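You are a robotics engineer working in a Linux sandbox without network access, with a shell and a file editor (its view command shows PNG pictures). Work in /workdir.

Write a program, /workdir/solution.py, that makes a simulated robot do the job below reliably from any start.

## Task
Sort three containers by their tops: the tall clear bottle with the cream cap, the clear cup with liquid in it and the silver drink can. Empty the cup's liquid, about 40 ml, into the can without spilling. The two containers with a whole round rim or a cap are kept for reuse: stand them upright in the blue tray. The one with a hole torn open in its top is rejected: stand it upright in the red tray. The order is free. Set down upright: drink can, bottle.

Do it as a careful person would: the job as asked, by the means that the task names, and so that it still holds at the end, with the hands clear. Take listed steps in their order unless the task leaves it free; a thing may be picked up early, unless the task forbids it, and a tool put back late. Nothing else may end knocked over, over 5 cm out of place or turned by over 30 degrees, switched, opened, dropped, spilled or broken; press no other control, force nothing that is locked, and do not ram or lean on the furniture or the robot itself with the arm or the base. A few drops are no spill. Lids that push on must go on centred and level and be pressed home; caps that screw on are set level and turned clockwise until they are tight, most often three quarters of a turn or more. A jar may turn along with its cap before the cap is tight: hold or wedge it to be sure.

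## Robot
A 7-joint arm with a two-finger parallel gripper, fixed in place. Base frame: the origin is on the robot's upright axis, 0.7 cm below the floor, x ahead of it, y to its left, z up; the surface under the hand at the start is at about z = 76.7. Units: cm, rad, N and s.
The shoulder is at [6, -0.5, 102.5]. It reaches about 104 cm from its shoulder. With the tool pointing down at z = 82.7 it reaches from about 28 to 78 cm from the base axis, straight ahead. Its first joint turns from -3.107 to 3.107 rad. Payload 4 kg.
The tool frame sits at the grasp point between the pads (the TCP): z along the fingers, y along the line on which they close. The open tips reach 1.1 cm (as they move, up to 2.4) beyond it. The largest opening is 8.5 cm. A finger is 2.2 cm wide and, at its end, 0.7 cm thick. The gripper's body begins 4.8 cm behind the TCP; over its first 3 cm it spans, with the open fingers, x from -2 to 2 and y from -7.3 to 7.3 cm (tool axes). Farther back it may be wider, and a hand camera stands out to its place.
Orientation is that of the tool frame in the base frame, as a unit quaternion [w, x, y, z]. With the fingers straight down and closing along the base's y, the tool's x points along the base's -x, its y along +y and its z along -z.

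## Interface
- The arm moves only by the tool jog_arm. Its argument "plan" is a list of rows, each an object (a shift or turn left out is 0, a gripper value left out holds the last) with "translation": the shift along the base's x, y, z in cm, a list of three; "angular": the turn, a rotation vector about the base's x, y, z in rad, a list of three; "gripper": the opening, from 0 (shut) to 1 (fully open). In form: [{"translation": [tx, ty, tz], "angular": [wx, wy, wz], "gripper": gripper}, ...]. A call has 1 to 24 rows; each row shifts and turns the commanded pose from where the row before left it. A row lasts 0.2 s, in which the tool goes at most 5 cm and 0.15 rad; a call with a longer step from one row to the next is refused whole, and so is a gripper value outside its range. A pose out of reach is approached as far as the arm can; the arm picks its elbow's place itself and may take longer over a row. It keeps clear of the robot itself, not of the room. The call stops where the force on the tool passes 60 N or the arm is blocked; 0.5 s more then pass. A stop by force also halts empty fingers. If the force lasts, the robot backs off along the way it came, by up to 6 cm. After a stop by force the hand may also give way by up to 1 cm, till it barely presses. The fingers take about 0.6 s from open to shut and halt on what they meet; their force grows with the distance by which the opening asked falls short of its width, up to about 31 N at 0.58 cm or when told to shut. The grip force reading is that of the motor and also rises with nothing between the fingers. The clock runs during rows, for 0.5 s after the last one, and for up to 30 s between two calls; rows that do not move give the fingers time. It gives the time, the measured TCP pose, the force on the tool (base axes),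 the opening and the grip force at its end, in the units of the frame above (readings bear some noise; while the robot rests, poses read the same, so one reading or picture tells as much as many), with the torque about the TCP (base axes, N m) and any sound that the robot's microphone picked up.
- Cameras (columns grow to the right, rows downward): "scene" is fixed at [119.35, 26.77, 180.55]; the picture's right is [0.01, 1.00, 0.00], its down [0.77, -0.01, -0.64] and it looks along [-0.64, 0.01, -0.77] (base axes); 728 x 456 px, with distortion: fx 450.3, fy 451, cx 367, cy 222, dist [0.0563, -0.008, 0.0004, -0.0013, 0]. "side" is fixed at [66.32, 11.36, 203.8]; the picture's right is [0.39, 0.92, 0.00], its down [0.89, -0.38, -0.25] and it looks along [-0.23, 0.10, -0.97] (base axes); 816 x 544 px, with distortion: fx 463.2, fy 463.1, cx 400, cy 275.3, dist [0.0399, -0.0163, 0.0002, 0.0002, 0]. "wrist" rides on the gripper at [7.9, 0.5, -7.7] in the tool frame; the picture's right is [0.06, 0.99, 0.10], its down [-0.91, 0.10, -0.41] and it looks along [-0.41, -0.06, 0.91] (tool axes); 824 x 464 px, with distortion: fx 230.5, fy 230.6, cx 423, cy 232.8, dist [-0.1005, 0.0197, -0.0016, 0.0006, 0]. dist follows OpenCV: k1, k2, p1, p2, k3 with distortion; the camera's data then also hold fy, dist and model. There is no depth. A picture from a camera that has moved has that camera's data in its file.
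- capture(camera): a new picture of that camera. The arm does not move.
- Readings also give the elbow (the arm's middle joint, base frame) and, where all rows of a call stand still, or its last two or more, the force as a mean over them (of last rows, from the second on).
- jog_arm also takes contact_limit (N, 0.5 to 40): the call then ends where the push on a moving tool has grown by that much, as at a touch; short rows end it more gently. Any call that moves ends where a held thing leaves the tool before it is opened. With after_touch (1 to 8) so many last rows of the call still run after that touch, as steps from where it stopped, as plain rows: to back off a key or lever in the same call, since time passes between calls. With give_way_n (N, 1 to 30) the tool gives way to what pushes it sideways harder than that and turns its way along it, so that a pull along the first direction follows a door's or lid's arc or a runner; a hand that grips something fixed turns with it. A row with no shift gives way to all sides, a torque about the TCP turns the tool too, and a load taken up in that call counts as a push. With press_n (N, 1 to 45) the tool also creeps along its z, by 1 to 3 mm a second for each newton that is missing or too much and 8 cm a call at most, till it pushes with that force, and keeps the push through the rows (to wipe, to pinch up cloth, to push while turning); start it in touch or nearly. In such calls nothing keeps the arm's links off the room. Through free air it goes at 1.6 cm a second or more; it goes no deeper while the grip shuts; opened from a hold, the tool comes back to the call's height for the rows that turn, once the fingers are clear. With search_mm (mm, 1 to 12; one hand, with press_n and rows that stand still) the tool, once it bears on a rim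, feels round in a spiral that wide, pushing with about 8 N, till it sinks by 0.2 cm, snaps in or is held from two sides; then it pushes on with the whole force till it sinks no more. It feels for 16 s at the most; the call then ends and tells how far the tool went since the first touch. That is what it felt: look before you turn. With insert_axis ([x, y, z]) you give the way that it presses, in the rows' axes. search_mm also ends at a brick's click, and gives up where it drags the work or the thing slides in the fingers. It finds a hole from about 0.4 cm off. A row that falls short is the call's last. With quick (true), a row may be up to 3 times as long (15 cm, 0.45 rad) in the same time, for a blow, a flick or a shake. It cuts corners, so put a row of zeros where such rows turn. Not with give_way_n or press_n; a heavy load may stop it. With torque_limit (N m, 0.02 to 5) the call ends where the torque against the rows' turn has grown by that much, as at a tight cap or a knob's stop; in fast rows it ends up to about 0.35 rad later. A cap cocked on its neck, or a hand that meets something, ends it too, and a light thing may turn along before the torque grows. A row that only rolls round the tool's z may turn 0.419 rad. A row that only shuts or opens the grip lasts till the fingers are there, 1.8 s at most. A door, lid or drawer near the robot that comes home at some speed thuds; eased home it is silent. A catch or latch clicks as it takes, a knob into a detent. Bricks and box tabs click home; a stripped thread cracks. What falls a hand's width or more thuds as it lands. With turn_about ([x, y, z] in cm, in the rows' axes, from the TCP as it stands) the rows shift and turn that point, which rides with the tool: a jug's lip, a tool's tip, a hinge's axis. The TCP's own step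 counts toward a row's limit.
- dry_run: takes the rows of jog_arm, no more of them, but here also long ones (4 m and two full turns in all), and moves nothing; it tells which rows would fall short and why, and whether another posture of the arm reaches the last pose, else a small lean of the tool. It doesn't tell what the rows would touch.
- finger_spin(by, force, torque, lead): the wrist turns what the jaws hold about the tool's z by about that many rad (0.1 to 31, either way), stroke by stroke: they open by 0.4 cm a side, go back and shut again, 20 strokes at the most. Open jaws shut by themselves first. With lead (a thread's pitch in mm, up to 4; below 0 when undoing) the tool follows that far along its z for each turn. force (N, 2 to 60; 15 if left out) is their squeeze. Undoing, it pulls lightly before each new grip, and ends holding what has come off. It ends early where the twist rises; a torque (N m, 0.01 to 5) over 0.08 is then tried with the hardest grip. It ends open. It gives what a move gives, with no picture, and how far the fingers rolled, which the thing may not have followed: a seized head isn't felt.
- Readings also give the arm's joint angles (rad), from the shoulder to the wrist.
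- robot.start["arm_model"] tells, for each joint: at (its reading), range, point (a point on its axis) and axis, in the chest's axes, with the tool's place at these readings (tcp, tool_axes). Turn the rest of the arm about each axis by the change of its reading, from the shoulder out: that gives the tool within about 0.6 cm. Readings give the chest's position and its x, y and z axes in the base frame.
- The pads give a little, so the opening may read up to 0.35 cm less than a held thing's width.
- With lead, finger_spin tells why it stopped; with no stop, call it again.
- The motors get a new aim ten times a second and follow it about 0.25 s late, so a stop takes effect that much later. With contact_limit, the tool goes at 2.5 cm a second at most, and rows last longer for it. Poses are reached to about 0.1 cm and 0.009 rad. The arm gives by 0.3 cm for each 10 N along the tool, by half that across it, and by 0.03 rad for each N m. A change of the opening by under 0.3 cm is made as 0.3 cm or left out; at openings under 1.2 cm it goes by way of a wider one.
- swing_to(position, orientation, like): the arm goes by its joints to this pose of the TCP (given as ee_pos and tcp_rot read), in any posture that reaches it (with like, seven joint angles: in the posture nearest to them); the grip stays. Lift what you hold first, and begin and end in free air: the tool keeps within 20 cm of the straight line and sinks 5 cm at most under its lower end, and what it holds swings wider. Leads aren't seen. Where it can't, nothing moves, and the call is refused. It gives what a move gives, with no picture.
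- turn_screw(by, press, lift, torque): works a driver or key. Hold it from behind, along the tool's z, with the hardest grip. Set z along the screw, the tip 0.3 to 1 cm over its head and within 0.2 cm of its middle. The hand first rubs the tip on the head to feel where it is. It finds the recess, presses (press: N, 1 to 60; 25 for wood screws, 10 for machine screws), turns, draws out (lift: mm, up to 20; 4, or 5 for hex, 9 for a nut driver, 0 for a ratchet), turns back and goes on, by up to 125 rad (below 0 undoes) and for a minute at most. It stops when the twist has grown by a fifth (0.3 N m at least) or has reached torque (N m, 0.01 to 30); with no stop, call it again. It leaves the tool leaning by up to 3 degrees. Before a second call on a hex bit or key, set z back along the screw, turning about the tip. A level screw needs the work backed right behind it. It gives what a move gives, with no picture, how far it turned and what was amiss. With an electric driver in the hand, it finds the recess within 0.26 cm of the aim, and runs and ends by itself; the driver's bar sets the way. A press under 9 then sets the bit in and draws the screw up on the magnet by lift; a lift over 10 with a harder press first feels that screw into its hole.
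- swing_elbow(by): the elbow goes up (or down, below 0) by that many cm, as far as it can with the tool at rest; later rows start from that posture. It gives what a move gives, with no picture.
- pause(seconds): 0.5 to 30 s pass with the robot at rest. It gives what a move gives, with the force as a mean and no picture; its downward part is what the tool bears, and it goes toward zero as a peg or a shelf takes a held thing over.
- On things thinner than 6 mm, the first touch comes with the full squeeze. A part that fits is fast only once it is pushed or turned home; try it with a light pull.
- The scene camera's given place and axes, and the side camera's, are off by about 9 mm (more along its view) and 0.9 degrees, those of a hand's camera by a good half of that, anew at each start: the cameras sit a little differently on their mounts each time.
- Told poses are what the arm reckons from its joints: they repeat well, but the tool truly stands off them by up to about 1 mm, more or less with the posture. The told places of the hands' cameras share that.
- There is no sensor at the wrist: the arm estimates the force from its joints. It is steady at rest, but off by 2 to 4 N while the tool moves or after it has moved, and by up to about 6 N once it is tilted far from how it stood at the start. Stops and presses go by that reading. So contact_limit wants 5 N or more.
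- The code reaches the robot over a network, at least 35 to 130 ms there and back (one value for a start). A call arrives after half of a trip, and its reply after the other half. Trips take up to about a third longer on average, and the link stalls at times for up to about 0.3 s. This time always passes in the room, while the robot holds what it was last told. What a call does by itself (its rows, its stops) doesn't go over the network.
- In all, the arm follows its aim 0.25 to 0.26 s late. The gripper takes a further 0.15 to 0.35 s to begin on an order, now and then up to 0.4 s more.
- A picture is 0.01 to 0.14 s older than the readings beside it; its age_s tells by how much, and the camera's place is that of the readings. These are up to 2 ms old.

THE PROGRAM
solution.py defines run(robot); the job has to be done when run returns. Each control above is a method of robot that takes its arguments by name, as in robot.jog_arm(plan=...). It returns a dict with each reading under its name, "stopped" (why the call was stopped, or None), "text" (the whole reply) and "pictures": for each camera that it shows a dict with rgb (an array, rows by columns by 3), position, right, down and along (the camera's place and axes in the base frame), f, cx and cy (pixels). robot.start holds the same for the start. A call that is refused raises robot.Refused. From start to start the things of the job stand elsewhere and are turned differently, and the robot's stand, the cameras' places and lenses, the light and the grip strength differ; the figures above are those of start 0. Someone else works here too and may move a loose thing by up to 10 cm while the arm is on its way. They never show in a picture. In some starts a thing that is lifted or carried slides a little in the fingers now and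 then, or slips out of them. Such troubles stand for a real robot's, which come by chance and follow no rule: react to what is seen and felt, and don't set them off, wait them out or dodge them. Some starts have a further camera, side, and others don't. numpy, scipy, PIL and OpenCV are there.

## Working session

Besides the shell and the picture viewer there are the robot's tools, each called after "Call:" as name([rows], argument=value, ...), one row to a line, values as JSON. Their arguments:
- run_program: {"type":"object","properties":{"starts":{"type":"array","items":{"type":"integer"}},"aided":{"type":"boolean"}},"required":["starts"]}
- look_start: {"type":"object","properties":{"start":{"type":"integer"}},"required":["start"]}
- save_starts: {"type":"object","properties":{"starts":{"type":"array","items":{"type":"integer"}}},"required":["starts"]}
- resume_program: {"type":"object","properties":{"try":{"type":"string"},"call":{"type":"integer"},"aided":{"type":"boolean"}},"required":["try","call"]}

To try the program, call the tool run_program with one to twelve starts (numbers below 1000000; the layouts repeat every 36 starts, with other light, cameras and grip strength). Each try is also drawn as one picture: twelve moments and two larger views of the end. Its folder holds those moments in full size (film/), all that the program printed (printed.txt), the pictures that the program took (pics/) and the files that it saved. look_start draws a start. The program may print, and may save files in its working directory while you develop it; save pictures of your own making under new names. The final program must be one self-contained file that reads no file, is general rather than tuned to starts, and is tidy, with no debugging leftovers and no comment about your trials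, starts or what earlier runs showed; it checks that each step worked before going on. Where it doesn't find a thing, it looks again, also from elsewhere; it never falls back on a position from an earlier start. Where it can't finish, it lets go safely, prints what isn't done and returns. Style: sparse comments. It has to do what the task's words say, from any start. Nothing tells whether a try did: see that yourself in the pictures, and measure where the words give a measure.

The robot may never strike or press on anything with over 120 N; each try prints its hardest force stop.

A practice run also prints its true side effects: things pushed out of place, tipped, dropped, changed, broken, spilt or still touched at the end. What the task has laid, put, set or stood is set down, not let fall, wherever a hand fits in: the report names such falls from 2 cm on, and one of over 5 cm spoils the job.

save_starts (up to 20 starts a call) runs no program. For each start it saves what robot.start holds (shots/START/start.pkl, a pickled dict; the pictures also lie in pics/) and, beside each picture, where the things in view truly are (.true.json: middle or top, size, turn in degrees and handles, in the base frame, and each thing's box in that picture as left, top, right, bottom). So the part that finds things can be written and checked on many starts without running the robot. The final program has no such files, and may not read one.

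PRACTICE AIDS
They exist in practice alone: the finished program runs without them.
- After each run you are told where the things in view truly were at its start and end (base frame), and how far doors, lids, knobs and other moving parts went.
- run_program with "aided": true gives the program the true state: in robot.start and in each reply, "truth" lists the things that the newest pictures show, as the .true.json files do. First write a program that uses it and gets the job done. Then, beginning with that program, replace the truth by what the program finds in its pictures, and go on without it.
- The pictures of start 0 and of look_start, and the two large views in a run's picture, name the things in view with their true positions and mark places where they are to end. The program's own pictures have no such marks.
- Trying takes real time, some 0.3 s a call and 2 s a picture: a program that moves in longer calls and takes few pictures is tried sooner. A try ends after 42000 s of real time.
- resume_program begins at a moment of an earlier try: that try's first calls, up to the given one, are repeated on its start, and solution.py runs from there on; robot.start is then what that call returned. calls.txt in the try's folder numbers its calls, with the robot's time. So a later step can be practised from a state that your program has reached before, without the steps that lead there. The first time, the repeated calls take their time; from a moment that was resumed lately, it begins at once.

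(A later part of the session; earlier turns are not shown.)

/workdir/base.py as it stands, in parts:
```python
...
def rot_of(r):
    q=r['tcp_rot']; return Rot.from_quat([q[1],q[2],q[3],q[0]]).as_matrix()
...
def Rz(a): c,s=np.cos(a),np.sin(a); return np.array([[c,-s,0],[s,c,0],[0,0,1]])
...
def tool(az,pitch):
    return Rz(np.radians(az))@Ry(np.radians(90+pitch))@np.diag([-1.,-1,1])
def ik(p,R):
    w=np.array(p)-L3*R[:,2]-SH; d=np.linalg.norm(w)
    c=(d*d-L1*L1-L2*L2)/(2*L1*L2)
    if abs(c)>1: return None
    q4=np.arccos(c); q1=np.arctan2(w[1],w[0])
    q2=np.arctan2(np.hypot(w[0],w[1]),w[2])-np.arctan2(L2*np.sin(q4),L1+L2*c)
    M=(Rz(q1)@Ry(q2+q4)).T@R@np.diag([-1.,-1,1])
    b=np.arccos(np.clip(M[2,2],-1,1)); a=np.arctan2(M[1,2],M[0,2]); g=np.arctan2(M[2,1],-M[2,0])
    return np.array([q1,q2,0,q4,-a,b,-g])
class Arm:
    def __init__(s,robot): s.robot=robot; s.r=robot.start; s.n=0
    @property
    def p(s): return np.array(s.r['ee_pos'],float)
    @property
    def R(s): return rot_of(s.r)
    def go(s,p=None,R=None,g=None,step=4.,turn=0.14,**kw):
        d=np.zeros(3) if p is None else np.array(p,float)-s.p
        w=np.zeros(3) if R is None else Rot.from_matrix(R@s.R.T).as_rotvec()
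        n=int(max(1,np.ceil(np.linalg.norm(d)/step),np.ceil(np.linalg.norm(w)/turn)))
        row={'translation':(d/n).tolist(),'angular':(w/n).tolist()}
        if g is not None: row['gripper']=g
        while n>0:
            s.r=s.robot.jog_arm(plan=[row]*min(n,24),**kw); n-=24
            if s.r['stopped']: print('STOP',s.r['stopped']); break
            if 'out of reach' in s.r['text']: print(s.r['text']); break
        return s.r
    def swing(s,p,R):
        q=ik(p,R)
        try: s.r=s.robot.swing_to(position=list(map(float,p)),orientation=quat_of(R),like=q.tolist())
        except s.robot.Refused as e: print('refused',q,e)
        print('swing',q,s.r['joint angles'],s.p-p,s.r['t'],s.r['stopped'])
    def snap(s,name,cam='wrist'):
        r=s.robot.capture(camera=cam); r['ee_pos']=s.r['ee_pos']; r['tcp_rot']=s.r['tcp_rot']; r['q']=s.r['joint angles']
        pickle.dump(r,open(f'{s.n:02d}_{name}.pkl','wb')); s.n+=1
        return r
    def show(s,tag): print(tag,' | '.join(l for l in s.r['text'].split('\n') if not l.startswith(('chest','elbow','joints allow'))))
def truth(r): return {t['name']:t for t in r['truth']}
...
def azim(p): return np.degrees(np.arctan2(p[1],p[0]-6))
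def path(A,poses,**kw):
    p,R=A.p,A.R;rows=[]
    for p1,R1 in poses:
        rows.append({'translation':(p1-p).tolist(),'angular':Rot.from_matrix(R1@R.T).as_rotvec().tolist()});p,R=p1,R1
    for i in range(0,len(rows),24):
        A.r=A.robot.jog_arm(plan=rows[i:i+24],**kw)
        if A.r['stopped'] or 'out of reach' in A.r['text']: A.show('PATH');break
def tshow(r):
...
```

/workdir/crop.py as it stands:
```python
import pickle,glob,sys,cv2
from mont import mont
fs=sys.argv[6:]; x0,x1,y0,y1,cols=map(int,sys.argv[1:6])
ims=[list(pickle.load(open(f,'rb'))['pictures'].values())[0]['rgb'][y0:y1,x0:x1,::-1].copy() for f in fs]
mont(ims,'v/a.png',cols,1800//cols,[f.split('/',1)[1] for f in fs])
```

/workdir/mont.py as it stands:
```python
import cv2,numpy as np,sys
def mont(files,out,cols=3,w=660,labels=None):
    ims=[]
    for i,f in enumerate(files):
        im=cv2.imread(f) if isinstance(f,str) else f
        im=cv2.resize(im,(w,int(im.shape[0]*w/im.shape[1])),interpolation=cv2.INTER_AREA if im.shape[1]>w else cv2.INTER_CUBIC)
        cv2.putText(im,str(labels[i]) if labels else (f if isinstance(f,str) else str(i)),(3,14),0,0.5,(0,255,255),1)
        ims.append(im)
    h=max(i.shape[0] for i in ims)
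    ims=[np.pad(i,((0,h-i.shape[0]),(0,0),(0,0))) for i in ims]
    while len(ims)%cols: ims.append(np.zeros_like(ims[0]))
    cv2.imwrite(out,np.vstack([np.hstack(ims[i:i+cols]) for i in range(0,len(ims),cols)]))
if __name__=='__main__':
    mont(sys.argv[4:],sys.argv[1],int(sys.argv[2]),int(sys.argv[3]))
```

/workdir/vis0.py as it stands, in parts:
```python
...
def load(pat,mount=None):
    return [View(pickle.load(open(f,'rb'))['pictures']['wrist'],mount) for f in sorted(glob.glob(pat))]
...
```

View /workdir/v/a.png

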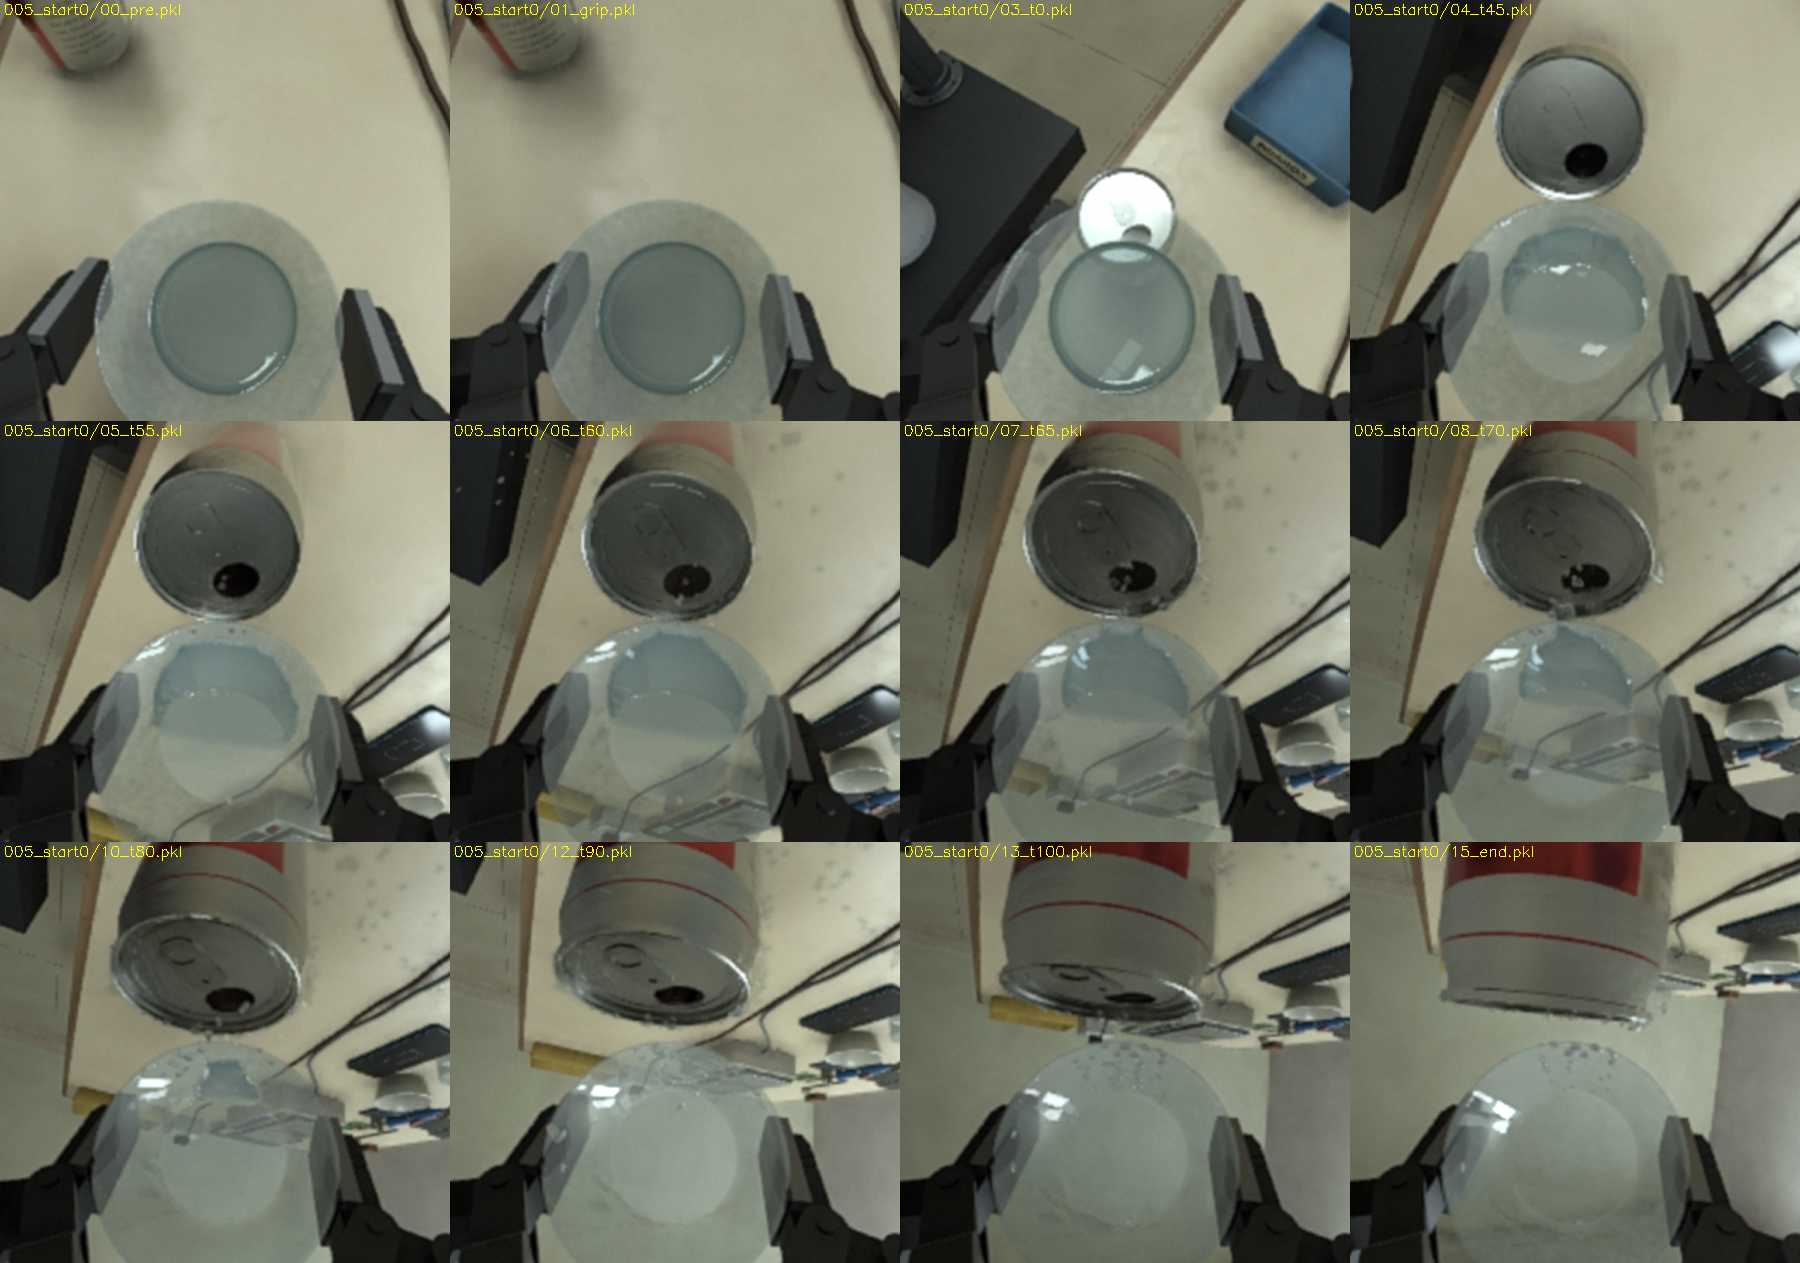

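```bash
cd /workdir && head -14 runs/005_start0/calls.txt; python3 crop.py 0 824 0 464 2 runs/005_start0/{03,17}*.pkl; cat base.py > solution.py; cat >> solution.py <<'E'
def run(robot):
    A=Arm(robot)
    R=tool(116,100);p=np.array([33,8,105.])
    A.swing(p,R)
    def rep(tag): print(tag,A.p-p,np.degrees(Rot.from_matrix(A.R@R.T).as_rotvec()),A.r['t'])
    rep('sw')
    for i in range(3): A.r=robot.jog_arm(plan=[{}]*2);rep('zero')
    for i in range(8):
        d=np.array([0.05,0,0]);p=p+d;A.r=robot.jog_arm(plan=[{'translation':d.tolist()}]);rep('x.05')
    ax=Rz(np.radians(116))[:,1]
    for i in range(10):
        w=ax*np.radians(0.6);R=Rot.from_rotvec(w*7).as_matrix()@R;A.r=robot.jog_arm(plan=[{'angular':w.tolist()}]*7);rep('turn')
        if i>5:A.r=robot.pause(seconds=.5);rep('  pause')
    for i in range(4):
        d=np.array([0,4.,0])*(-1)**i;p=p+3*d;A.r=robot.jog_arm(plan=[{'translation':d.tolist()}]*3);rep('y12')
    A.r=robot.pause(seconds=1);rep('  pause')
E
```

```text
1 16.2 s swing_to
2 17.6 s jog_arm
3 19.2 s jog_arm
4 19.3 s capture
5 20.5 s jog_arm
6 21.5 s jog_arm
7 22.3 s jog_arm
8 22.4 s capture
9 24.4 s jog_arm
10 24.5 s capture
11 26.9 s jog_arm
12 27.0 s capture
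13 32.2 s jog_arm
14 32.3 s capture
```

View /workdir/v/a.png

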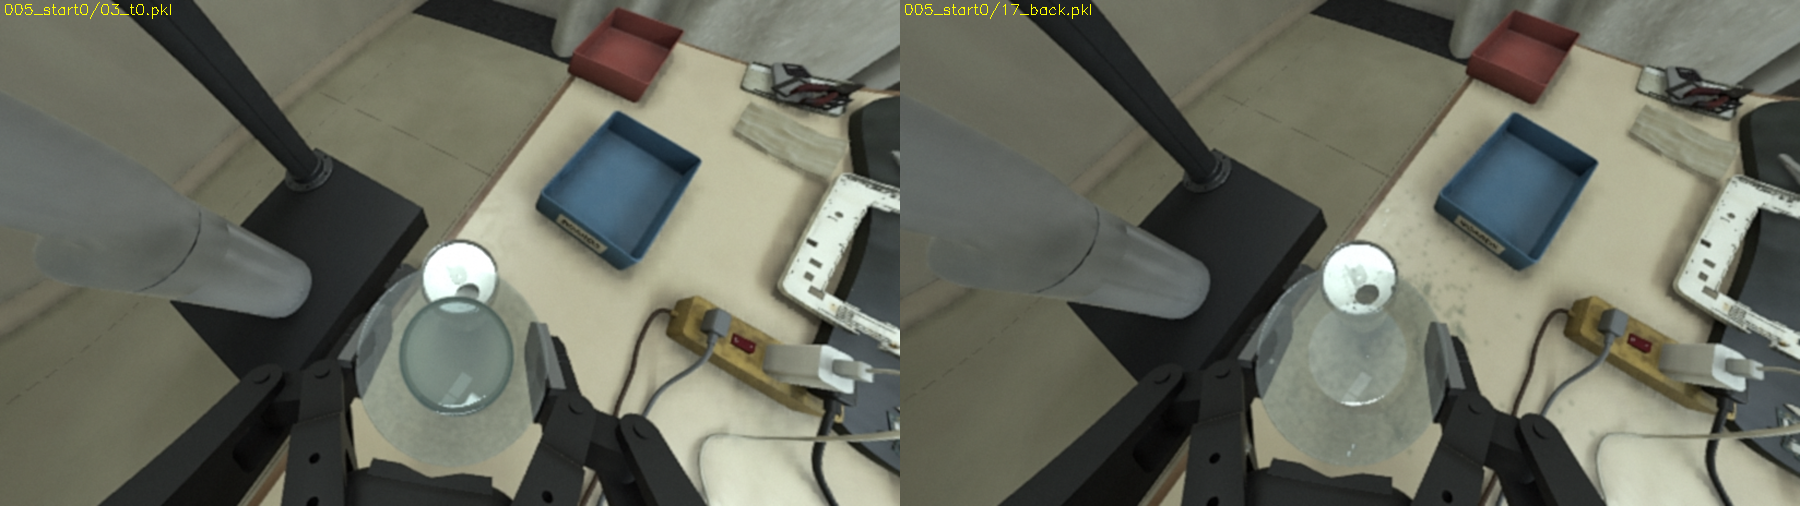

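Call:
run_program(starts=[0], aided=true)

```text
start 0: the program ran to its end; ended at 54 s after 31 calls; force stops 0; side effects: none; picture: runs/006_start0/film.png
truly, at the start (base frame, cm): alcohol dipping cup middle [38.8, -4.4, 79.7], turned -113.0 degrees; empty drink can middle [30.3, 12.0, 84.0], turned 58.0 degrees; blue sorting tray middle [39.7, 37.9, 78.7], turned -9.0 degrees; red sorting tray middle [30.7, 69.4, 78.7], turned 176.0 degrees; alcohol bottle middle [86.7, 24.3, 86.3], turned -157.0 degrees
truly, at the end (base frame, cm): alcohol dipping cup middle [38.8, -4.4, 79.7], turned -113.0 degrees; empty drink can middle [30.3, 12.0, 84.0], turned 58.0 degrees; blue sorting tray middle [39.7, 37.9, 78.7], turned -9.0 degrees; red sorting tray middle [30.7, 69.4, 78.7], turned 176.0 degrees; alcohol bottle middle [86.7, 24.3, 86.3], turned -157.0 degrees; grey heating plate cord middle [55.2, -1.8, 77.4]; grey heating plate plug middle [55.2, 24.6, 79.8], turned -1.0 degrees; white charging lead middle [62.5, 15.6, 81.0]; grey USB plug middle [63.0, 24.5, 84.0], turned -1.0 degrees; power strip switch middle [59.3, 24.5, 79.6], turned to -11.0 degrees (shut -11.0, open 11.0); white charging plug middle [62.7, 2.5, 77.1], turned 84.0 degrees; white phone charger middle [63.0, 24.5, 80.9], turned -1.0 degrees; yellow power strip middle [60.8, 24.5, 78.1], turned -1.0 degrees; blue test phone middle [62.6, -5.2, 77.1], turned 89.0 degrees; brown power strip cord middle [52.5, -19.5, 77.3]; black iron plug middle [66.6, 24.4, 79.8], turned -1.0 degrees
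truly, parts that move: power strip switch turns from -11 (shut) to 11 (open) degrees: -11 at the start, -11 to -11 on the way, -11 at the end
swing [ 0.48  -0.056  0.     1.917  0.182  1.289  1.493] [0.368, -0.054, -0.105, 1.915, 0.18, 1.288, 1.496] [-0.03 -0.03  0.04] 13.5 None
sw [-0.03 -0.03  0.04] [-0.103 -0.226 -0.143] 13.5
zero [-0.02 -0.04  0.04] [-0.1   -0.24  -0.301] 14.5
zero [-0.02 -0.04  0.04] [-0.1   -0.24  -0.301] 15.5
zero [-0.02 -0.04  0.04] [-0.1   -0.24  -0.301] 16.5
x.05 [ 0.02 -0.04  0.02] [-0.1   -0.24  -0.301] 17.3
x.05 [-0.04 -0.04  0.02] [-0.1   -0.24  -0.301] 18.1
x.05 [ 0.03 -0.03  0.02] [-0.1   -0.24  -0.301] 18.9
x.05 [-0.03 -0.03  0.02] [-0.1   -0.24  -0.301] 19.7
x.05 [ 0.02 -0.03  0.02] [-0.1   -0.24  -0.301] 20.5
x.05 [-0.04 -0.03  0.02] [-0.1   -0.24  -0.301] 21.3
x.05 [ 0.02 -0.04  0.03] [-0.1   -0.24  -0.301] 22.1
x.05 [-0.04 -0.03  0.03] [-0.1   -0.24  -0.301] 22.9
turn [0.   0.02 0.  ] [-0.025  0.251 -0.175] 24.9
turn [0.01 0.   0.01] [-0.039 -0.034 -0.095] 26.9
turn [-0.05 -0.01 -0.03] [ 0.013 -0.002 -0.17 ] 28.9
turn [ 0.   -0.02  0.05] [-0.12  -0.017 -0.219] 30.9
turn [-0.04  0.02 -0.04] [-0.087  0.129 -0.091] 32.9
turn [0.   0.01 0.02] [ 0.031  0.15  -0.151] 34.8
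turn [-0.01 -0.02  0.01] [0.18  0.152 0.007] 36.8
  pause [-0.01 -0.02  0.01] [0.18  0.152 0.007] 37.9
turn [-0.03  0.05 -0.04] [-0.26   0.31  -0.011] 40.0
  pause [-0.03  0.04 -0.03] [-0.246  0.251 -0.157] 41.0
turn [0.02 0.08 0.01] [-0.038 -0.046 -0.066] 43.0
  pause [0.02 0.06 0.  ] [-0.038 -0.046 -0.066] 44.1
turn [-0.03  0.   -0.03] [ 0.238  0.354 -0.237] 46.1
  pause [-0.04 -0.02 -0.02] [ 0.238  0.354 -0.237] 47.2
y12 [-0.03 -0.01 -0.07] [ 0.108  0.435 -0.192] 48.6
y12 [-0.03 -0.06  0.05] [ 0.069  0.279 -0.307] 49.9
y12 [-0.01  0.   -0.05] [-0.061  0.36  -0.263] 51.3
y12 [ 0.01 -0.04  0.05] [ 0.141  0.293 -0.123] 52.5
  pause [0.01 0.   0.01] [-0.028  0.218 -0.193] 54.1
```

```bash
cd /workdir && python3 - <<'E'
s=open('base.py').read()
s=s.replace("""s.r=robot.start; s.n=0
    @property
    def p(s): return np.array(s.r['ee_pos'],float)
    @property
    def R(s): return rot_of(s.r)
""","""s.r=robot.start; s.n=0; s.sync()
    def sync(s): s.p=np.array(s.r['ee_pos'],float); s.R=rot_of(s.r)
""")
s=s.replace("""            if s.r['stopped']: print('STOP',s.r['stopped']); break
            if 'out of reach' in s.r['text']: print(s.r['text']); break
        return s.r""","""            if s.r['stopped'] or 'out of reach' in s.r['text']: s.show('STOP'); s.sync(); return s.r
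        s.p=s.p+d; s.R=Rot.from_rotvec(w).as_matrix()@s.R
        return s.r""")
s=s.replace("""        print('swing',q,s.r['joint angles'],s.p-p,s.r['t'],s.r['stopped'])""","""        s.sync()
        if np.linalg.norm(s.p-p)<.3: s.p=np.array(p,float);s.R=R
        else: s.show('SWING')""")
s=s.replace("A.show('PATH');break","A.show('PATH');A.sync();return\n    A.p,A.R=p,R")
s=s.replace("    return np.array([q1,q2,0,q4,-a,b,-g])","""    if abs(a)>2: a-=np.pi*np.sign(a);g-=np.pi*np.sign(g);b=-b
    return np.array([q1,q2,0,q4,-a,b,-g])""")
open('base.py','w').write(s)
E
cat > pourx.py <<'E'
import os,json
def run(robot):
    A=Arm(robot)
    PS=json.load(open('/workdir/params.json'))
    for k in range(99):
        try: os.mkdir(f'/tmp/cnt/{k}');break
        except FileExistsError: pass
    P=PS[k%len(PS)];print('PARAMS',P)
    T=truth(robot.start)
    cup=np.array(T['alcohol dipping cup']['centre'])+[0,0,3]
    az=azim(cup)+90;R=tool(az,45);g=cup-[0,0,2.3]
    A.swing(g-6*R[:,2]+[0,0,16],R);A.go(g-6*R[:,2]);T=truth(A.snap('pre'));cup=np.array(T['alcohol dipping cup']['centre'])+[0,0,3];g=cup-[0,0,2.3]
    A.go(g,step=1.5)
    A.r=robot.jog_arm(plan=[{'gripper':0.65}]);A.show('g')
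    A.go(g+[0,0,20],step=2);T=truth(A.snap('lift'));print(T['alcohol dipping cup'])
    c=T['empty drink can'];can=np.array(c['centre'])+[0,0,7.3];hole=can+1.27*Rz(np.radians(c['yaw']-90))[:,0]
    cup=np.array(T['alcohol dipping cup']['centre'])+[0,0,3];print('inhand',R.T@(cup-A.p))
    lip=R.T@(cup+3.45*Rz(np.radians(az))[:,0]-A.p);lip[1]=0
    az=P.get('az',135);u=Rz(np.radians(az))[:,0];w=Rz(np.radians(az))[:,1]
    def pose(t):
        R=tool(az,45+t);L=hole-P['back']*u+P.get('side',0)*w+[0,0,np.interp(t,[0,45,55,75,120],[7,1.3,0.7,0.1,0.0])+P['h']]
        return L-R@lip,R
    A.go(*pose(0),step=2,turn=.07);A.snap('t0');A.snap('s0','scene')
    t0=0
    for t1 in (48,60,72,84,100):
        path(A,[pose(t) for t in np.linspace(t0,t1,24 if t0==0 else 1+round((t1-t0)/P['rate']*5))[1:]]);t0=t1
        r=A.snap(f't{t1}')
    print(truth(r)['alcohol dipping cup'],truth(r)['empty drink can'])
    A.r=robot.pause(seconds=2)
    path(A,[pose(t) for t in np.linspace(t0,0,24)[1:]]);A.snap('back');A.snap('s1','scene')
E
cat base.py pourx.py > solution.py; rm -rf /tmp/cnt; mkdir -m 777 /tmp/cnt; cat > params.json <<'E'
[{"back":0.3,"h":0.4,"rate":3},{"back":0.7,"h":0.4,"rate":3},{"back":0.3,"h":0.4,"rate":1},{"back":0.3,"h":0.4,"rate":3,"side":-1.6}]
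E
```

```text
(no output)
```

Call:
run_program(starts=[0,36,72,108], aided=true)

```text
start 0: the program ran to its end; ended at 61 s after 25 calls; force stops 0; side effects: rinse cup is still touched; picture: runs/007_start0/film.png
truly, at the start (base frame, cm): alcohol dipping cup middle [38.8, -4.4, 79.7], turned -113.0 degrees; empty drink can middle [30.3, 12.0, 84.0], turned 58.0 degrees; blue sorting tray middle [39.7, 37.9, 78.7], turned -9.0 degrees; red sorting tray middle [30.7, 69.4, 78.7], turned 176.0 degrees; alcohol bottle middle [86.7, 24.3, 86.3], turned -157.0 degrees
truly, at the end (base frame, cm): alcohol dipping cup middle [34.2, 8.2, 95.7], turned -61.0 degrees; empty drink can middle [30.3, 12.0, 84.0], turned 58.0 degrees; blue sorting tray middle [39.7, 37.9, 78.7], turned -9.0 degrees; red sorting tray middle [30.7, 69.4, 78.7], turned 176.0 degrees; alcohol bottle middle [86.7, 24.3, 86.3], turned -157.0 degrees; grey heating plate cord middle [55.2, -1.8, 77.4]; grey heating plate plug middle [55.2, 24.6, 79.8], turned -1.0 degrees; white charging lead middle [62.5, 15.6, 81.0]; power strip switch middle [59.3, 24.5, 79.6], turned to -11.0 degrees (shut -11.0, open 11.0); white charging plug middle [62.7, 2.5, 77.1], turned 84.0 degrees; grey USB plug middle [63.0, 24.5, 84.0], turned -1.0 degrees; yellow power strip middle [60.8, 24.5, 78.1], turned -1.0 degrees; white phone charger middle [63.0, 24.5, 80.9], turned -1.0 degrees; blue test phone middle [62.6, -5.2, 77.1], turned 89.0 degrees; brown power strip cord middle [52.5, -19.5, 77.3]; black iron plug middle [66.6, 24.4, 79.8], turned -1.0 degrees
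truly, parts that move: heating plate switch turns from -11 (shut) to 11 (open) degrees: -11 at the start, -11 to -11 on the way, -11 at the end; power strip switch turns from -11 (shut) to 11 (open) degrees: -11 at the start, -11 to -11 on the way, -11 at the end
PARAMS {'back': 0.7, 'h': 0.4, 'rate': 3}
g t: 20.8 | ee_pos: [38.74, -4.37, 80.45] | tcp_rot: [-0.251, 0.695, 0.61, 0.287] | force: [-1.3, -0.3, 3.1] | mean force: [-1.32, -0.54, 2.94] | torque: [0.05, -0.48, -0.11] | grip_width: 6.8 | grip_force: 31.3 | joint angles: [-0.78, 0.789, -0.087, 2.035, -0.73, 0.946, 2.773]
{'name': 'alcohol dipping cup', 'centre': [38.7, -4.4, 99.7], 'size': [7.0, 6.8, 6.0], 'yaw': -113.0, 'tilt': 0, 'foot_top_z': [96.6, 102.7]}
inhand [ 1.617 -0.099 -1.636]
{'name': 'alcohol dipping cup', 'centre': [33.6, 9.1, 95.8], 'size': [7.0, 6.8, 6.0], 'yaw': -165.0, 'tilt': 100, 'foot_top_z': [91.0, 100.5]} {'name': 'empty drink can', 'centre': [30.3, 12.0, 84.0], 'size': [5.8, 5.7, 14.6], 'yaw': 58.0, 'tilt': 0, 'foot_top_z': [76.7, 91.3]}

start 36: the program ran to its end; ended at 50 s after 25 calls; force stops 0; side effects: spilled 10 ml or g; rinse cup is still touched; something was spilt; picture: runs/007_start36/film.png
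truly, at the start (base frame, cm): alcohol dipping cup middle [38.8, -4.4, 79.7], turned -114.0 degrees; empty drink can middle [30.3, 12.0, 84.0], turned 58.0 degrees; blue sorting tray middle [39.7, 37.8, 78.7], turned -9.0 degrees; red sorting tray middle [30.7, 69.4, 78.7], turned 176.0 degrees; alcohol bottle middle [86.7, 24.2, 86.3], turned -157.0 degrees
truly, at the end (base frame, cm): alcohol dipping cup middle [35.1, 9.8, 95.7], turned -61.0 degrees; empty drink can middle [30.3, 12.0, 84.0], turned 58.0 degrees; blue sorting tray middle [39.7, 37.8, 78.7], turned -9.0 degrees; red sorting tray middle [30.7, 69.4, 78.7], turned 176.0 degrees; alcohol bottle middle [86.7, 24.2, 86.3], turned -157.0 degrees; grey heating plate plug middle [55.2, 24.6, 79.8], turned -1.0 degrees; grey heating plate cord middle [55.2, -1.8, 77.4]; white charging lead middle [62.5, 15.6, 81.0]; power strip switch middle [59.3, 24.5, 79.6], turned to -11.0 degrees (shut -11.0, open 11.0); grey USB plug middle [63.0, 24.5, 84.0], turned -1.0 degrees; white charging plug middle [62.7, 2.5, 77.1], turned 84.0 degrees; yellow power strip middle [60.8, 24.5, 78.1], turned -1.0 degrees; white phone charger middle [63.0, 24.5, 80.9], turned -1.0 degrees; blue test phone middle [62.6, -5.2, 77.1], turned 89.0 degrees; black iron plug middle [66.6, 24.4, 79.8], turned -1.0 degrees; brown power strip cord middle [52.5, -19.5, 77.3]
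truly, parts that move: heating plate switch turns from -11 (shut) to 11 (open) degrees: -11 at the start, -11 to -11 on the way, -11 at the end; power strip switch turns from -11 (shut) to 11 (open) degrees: -11 at the start, -11 to -11 on the way, -11 at the end
PARAMS {'back': 0.3, 'h': 0.4, 'rate': 3, 'side': -1.6}
g t: 10.2 | ee_pos: [38.78, -4.4, 80.44] | tcp_rot: [-0.251, 0.696, 0.608, 0.288] | force: [-0.2, 0.5, -0.3] | mean force: [-0.08, 0.66, -0.87] | torque: [0.08, -0.23, -0.13] | grip_width: 6.8 | grip_force: 66.1 | joint angles: [-0.778, 0.791, -0.08, 2.037, -0.738, 0.949, 2.777]
{'name': 'alcohol dipping cup', 'centre': [38.7, -4.4, 99.7], 'size': [7.0, 6.8, 6.0], 'yaw': -113.0, 'tilt': 0, 'foot_top_z': [96.7, 102.7]}
inhand [ 1.617 -0.099 -1.636]
{'name': 'alcohol dipping cup', 'centre': [34.4, 10.7, 95.6], 'size': [7.0, 6.8, 6.0], 'yaw': -166.0, 'tilt': 100, 'foot_top_z': [90.9, 100.4]} {'name': 'empty drink can', 'centre': [30.3, 12.0, 84.0], 'size': [5.8, 5.7, 14.6], 'yaw': 58.0, 'tilt': 0, 'foot_top_z': [76.7, 91.3]}

start 72: the program ran to its end; ended at 50 s after 25 calls; force stops 0; side effects: rinse cup is still touched; picture: runs/007_start72/film.png
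truly, at the start (base frame, cm): alcohol dipping cup middle [38.8, -4.4, 79.7], turned -114.0 degrees; empty drink can middle [30.3, 12.0, 84.0], turned 58.0 degrees; blue sorting tray middle [39.7, 37.8, 78.7], turned -9.0 degrees; red sorting tray middle [30.7, 69.4, 78.7], turned 176.0 degrees; alcohol bottle middle [86.7, 24.2, 86.3], turned -157.0 degrees; grey heating plate cord middle [55.2, -1.8, 77.4]; white charging lead middle [62.5, 15.6, 81.0]; white charging plug middle [62.7, 2.5, 77.1], turned 84.0 degrees; blue test phone middle [62.6, -5.2, 77.1], turned 89.0 degrees; grey USB plug middle [63.0, 24.5, 84.0], turned -1.0 degrees; grey heating plate plug middle [55.2, 24.6, 79.8], turned -1.0 degrees; brown power strip cord middle [52.5, -19.5, 77.3]; clear screw pot middle [69.6, -1.9, 78.1], turned -91.0 degrees; white phone charger middle [63.0, 24.5, 80.9], turned -1.0 degrees; power strip switch middle [59.3, 24.5, 79.6], turned to -11.0 degrees (shut -11.0, open 11.0); heating plate switch middle [58.2, -26.9, 81.6], turned to -11.0 degrees (shut -11.0, open 11.0)
truly, at the end (base frame, cm): alcohol dipping cup middle [34.1, 8.6, 95.7], turned -61.0 degrees; empty drink can middle [30.3, 12.0, 84.0], turned 58.0 degrees; blue sorting tray middle [39.7, 37.8, 78.7], turned -9.0 degrees; red sorting tray middle [30.7, 69.4, 78.7], turned 176.0 degrees; alcohol bottle middle [86.7, 24.2, 86.3], turned -157.0 degrees; grey heating plate cord middle [55.2, -1.8, 77.4]; grey heating plate plug middle [55.2, 24.6, 79.8], turned -1.0 degrees; white charging lead middle [62.5, 15.6, 81.0]; power strip switch middle [59.3, 24.5, 79.6], turned to -11.0 degrees (shut -11.0, open 11.0); white charging plug middle [62.7, 2.5, 77.1], turned 84.0 degrees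; grey USB plug middle [63.0, 24.5, 84.0], turned -1.0 degrees; yellow power strip middle [60.8, 24.5, 78.1], turned -1.0 degrees; white phone charger middle [63.0, 24.5, 80.9], turned -1.0 degrees; blue test phone middle [62.6, -5.2, 77.1], turned 89.0 degrees; brown power strip cord middle [52.5, -19.5, 77.3]; black iron plug middle [66.6, 24.4, 79.8], turned -1.0 degrees
truly, parts that move: power strip switch turns from -11 (shut) to 11 (open) degrees: -11 at the start, -11 to -11 on the way, -11 at the end; heating plate switch turns from -11 (shut) to 11 (open) degrees: -11 at the start, -11 to -11 on the way, -11 at the end
PARAMS {'back': 0.3, 'h': 0.4, 'rate': 3}
g t: 9.3 | ee_pos: [38.77, -4.39, 80.44] | tcp_rot: [-0.253, 0.694, 0.609, 0.288] | force: [0.4, 2.5, 1.2] | mean force: [0.67, 2.61, 0.62] | torque: [-0.12, 0.09, 0.12] | grip_width: 6.8 | grip_force: 27.4 | joint angles: [-0.782, 0.792, -0.084, 2.032, -0.733, 0.955, 2.777]
{'name': 'alcohol dipping cup', 'centre': [38.8, -4.4, 99.6], 'size': [7.0, 6.8, 6.0], 'yaw': -113.0, 'tilt': 0, 'foot_top_z': [96.6, 102.7]}
inhand [ 1.556  0.    -1.556]
{'name': 'alcohol dipping cup', 'centre': [33.2, 9.4, 95.6], 'size': [7.0, 6.8, 6.0], 'yaw': -167.0, 'tilt': 100, 'foot_top_z': [90.8, 100.3]} {'name': 'empty drink can', 'centre': [30.3, 12.0, 84.0], 'size': [5.8, 5.7, 14.6], 'yaw': 58.0, 'tilt': 0, 'foot_top_z': [76.7, 91.3]}

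start 108: the program ran to its end; ended at 92 s after 33 calls; force stops 0; side effects: rinse cup is still touched; picture: runs/007_start108/film.png
truly, at the start (base frame, cm): alcohol dipping cup middle [38.8, -4.4, 79.7], turned -114.0 degrees; empty drink can middle [30.3, 12.0, 84.0], turned 58.0 degrees; blue sorting tray middle [39.7, 37.8, 78.7], turned -9.0 degrees; red sorting tray middle [30.7, 69.4, 78.7], turned 176.0 degrees; alcohol bottle middle [86.7, 24.2, 86.3], turned -157.0 degrees
truly, at the end (base frame, cm): alcohol dipping cup middle [33.8, 8.8, 96.2], turned -61.0 degrees; empty drink can middle [30.3, 12.0, 84.0], turned 58.0 degrees; blue sorting tray middle [39.7, 37.8, 78.7], turned -9.0 degrees; red sorting tray middle [30.7, 69.4, 78.7], turned 176.0 degrees; alcohol bottle middle [86.7, 24.2, 86.3], turned -157.0 degrees; grey heating plate cord middle [55.2, -1.8, 77.4]; grey heating plate plug middle [55.2, 24.6, 79.8], turned -1.0 degrees; white charging lead middle [62.5, 15.6, 81.0]; power strip switch middle [59.3, 24.5, 79.6], turned to -11.0 degrees (shut -11.0, open 11.0); grey USB plug middle [63.0, 24.5, 84.0], turned -1.0 degrees; white charging plug middle [62.7, 2.5, 77.1], turned 84.0 degrees; yellow power strip middle [60.8, 24.5, 78.1], turned -1.0 degrees; white phone charger middle [63.0, 24.5, 80.9], turned -1.0 degrees; blue test phone middle [62.6, -5.2, 77.1], turned 89.0 degrees; brown power strip cord middle [52.5, -19.5, 77.3]; black iron plug middle [66.6, 24.4, 79.8], turned -1.0 degrees
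truly, parts that move: heating plate switch turns from -11 (shut) to 11 (open) degrees: -11 at the start, -11 to -11 on the way, -11 at the end; power strip switch turns from -11 (shut) to 11 (open) degrees: -11 at the start, -11 to -11 on the way, -11 at the end
PARAMS {'back': 0.3, 'h': 0.4, 'rate': 1}
g t: 10.6 | ee_pos: [38.76, -4.38, 80.4] | tcp_rot: [-0.253, 0.694, 0.609, 0.289] | force: [-0.6, -0.8, -0.3] | mean force: [-0.58, -1.05, -0.73] | torque: [0.39, 0.23, 0.38] | grip_width: 6.8 | grip_force: 30.6 | joint angles: [-0.777, 0.794, -0.077, 2.032, -0.737, 0.956, 2.782]
{'name': 'alcohol dipping cup', 'centre': [38.7, -4.4, 99.7], 'size': [7.0, 6.8, 6.0], 'yaw': -113.0, 'tilt': 0, 'foot_top_z': [96.7, 102.7]}
inhand [ 1.617 -0.099 -1.636]
{'name': 'alcohol dipping cup', 'centre': [33.1, 9.6, 96.1], 'size': [7.0, 6.8, 6.0], 'yaw': -165.0, 'tilt': 99, 'foot_top_z': [91.4, 100.9]} {'name': 'empty drink can', 'centre': [30.3, 12.0, 84.0], 'size': [5.8, 5.7, 14.6], 'yaw': 58.0, 'tilt': 0, 'foot_top_z': [76.7, 91.3]}
```

```bash
cd /workdir; python3 crop.py 250 650 60 380 4 runs/007_start{72,0,108,36}/05*.pkl runs/007_start{72,0,108,36}/06*.pkl runs/007_start{72,0,108,36}/09*.pkl
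```

```text
(no output)
```

View /workdir/v/a.png

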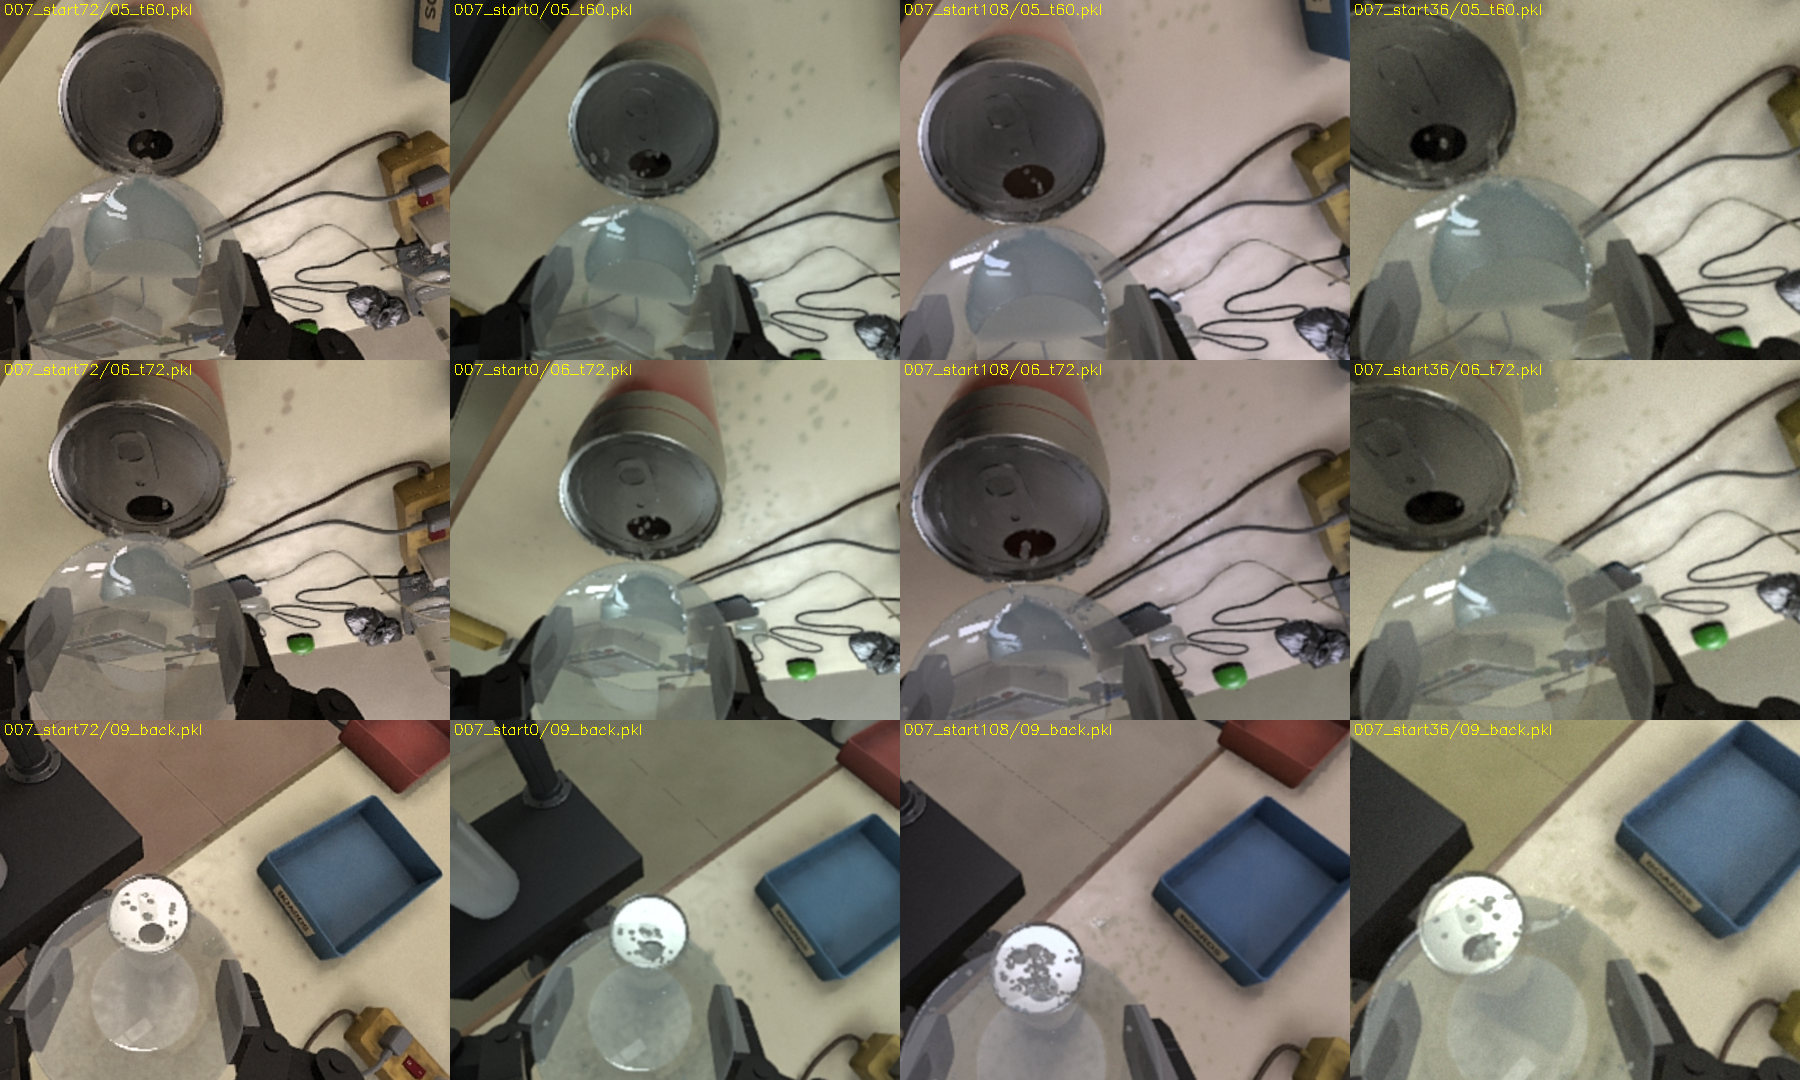

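```bash
cd /workdir && python3 - <<'E'
s=open('pourx.py').read()
s=s.replace("np.interp(t,[0,45,55,75,120],[7,1.3,0.7,0.1,0.0])+P['h']","min(7,(1.4-P['back'])*np.tan(np.radians(max(0,84-t))))+P['h']")
s=s.replace("A.show('g')","").replace("print(T['alcohol dipping cup'])","").replace("print(truth(r)['alcohol dipping cup'],truth(r)['empty drink can'])","")
open('pourx.py','w').write(s)
E
cat base.py pourx.py > solution.py; rm -rf /tmp/cnt; mkdir -m 777 /tmp/cnt; cat > params.json <<'E'
[{"back":-0.2,"h":0.4,"rate":3},{"back":-1.2,"h":0.4,"rate":3},{"back":0.1,"h":0.4,"rate":8},{"back":0.3,"h":0.4,"rate":20}]
E
```

```text
(no output)
```

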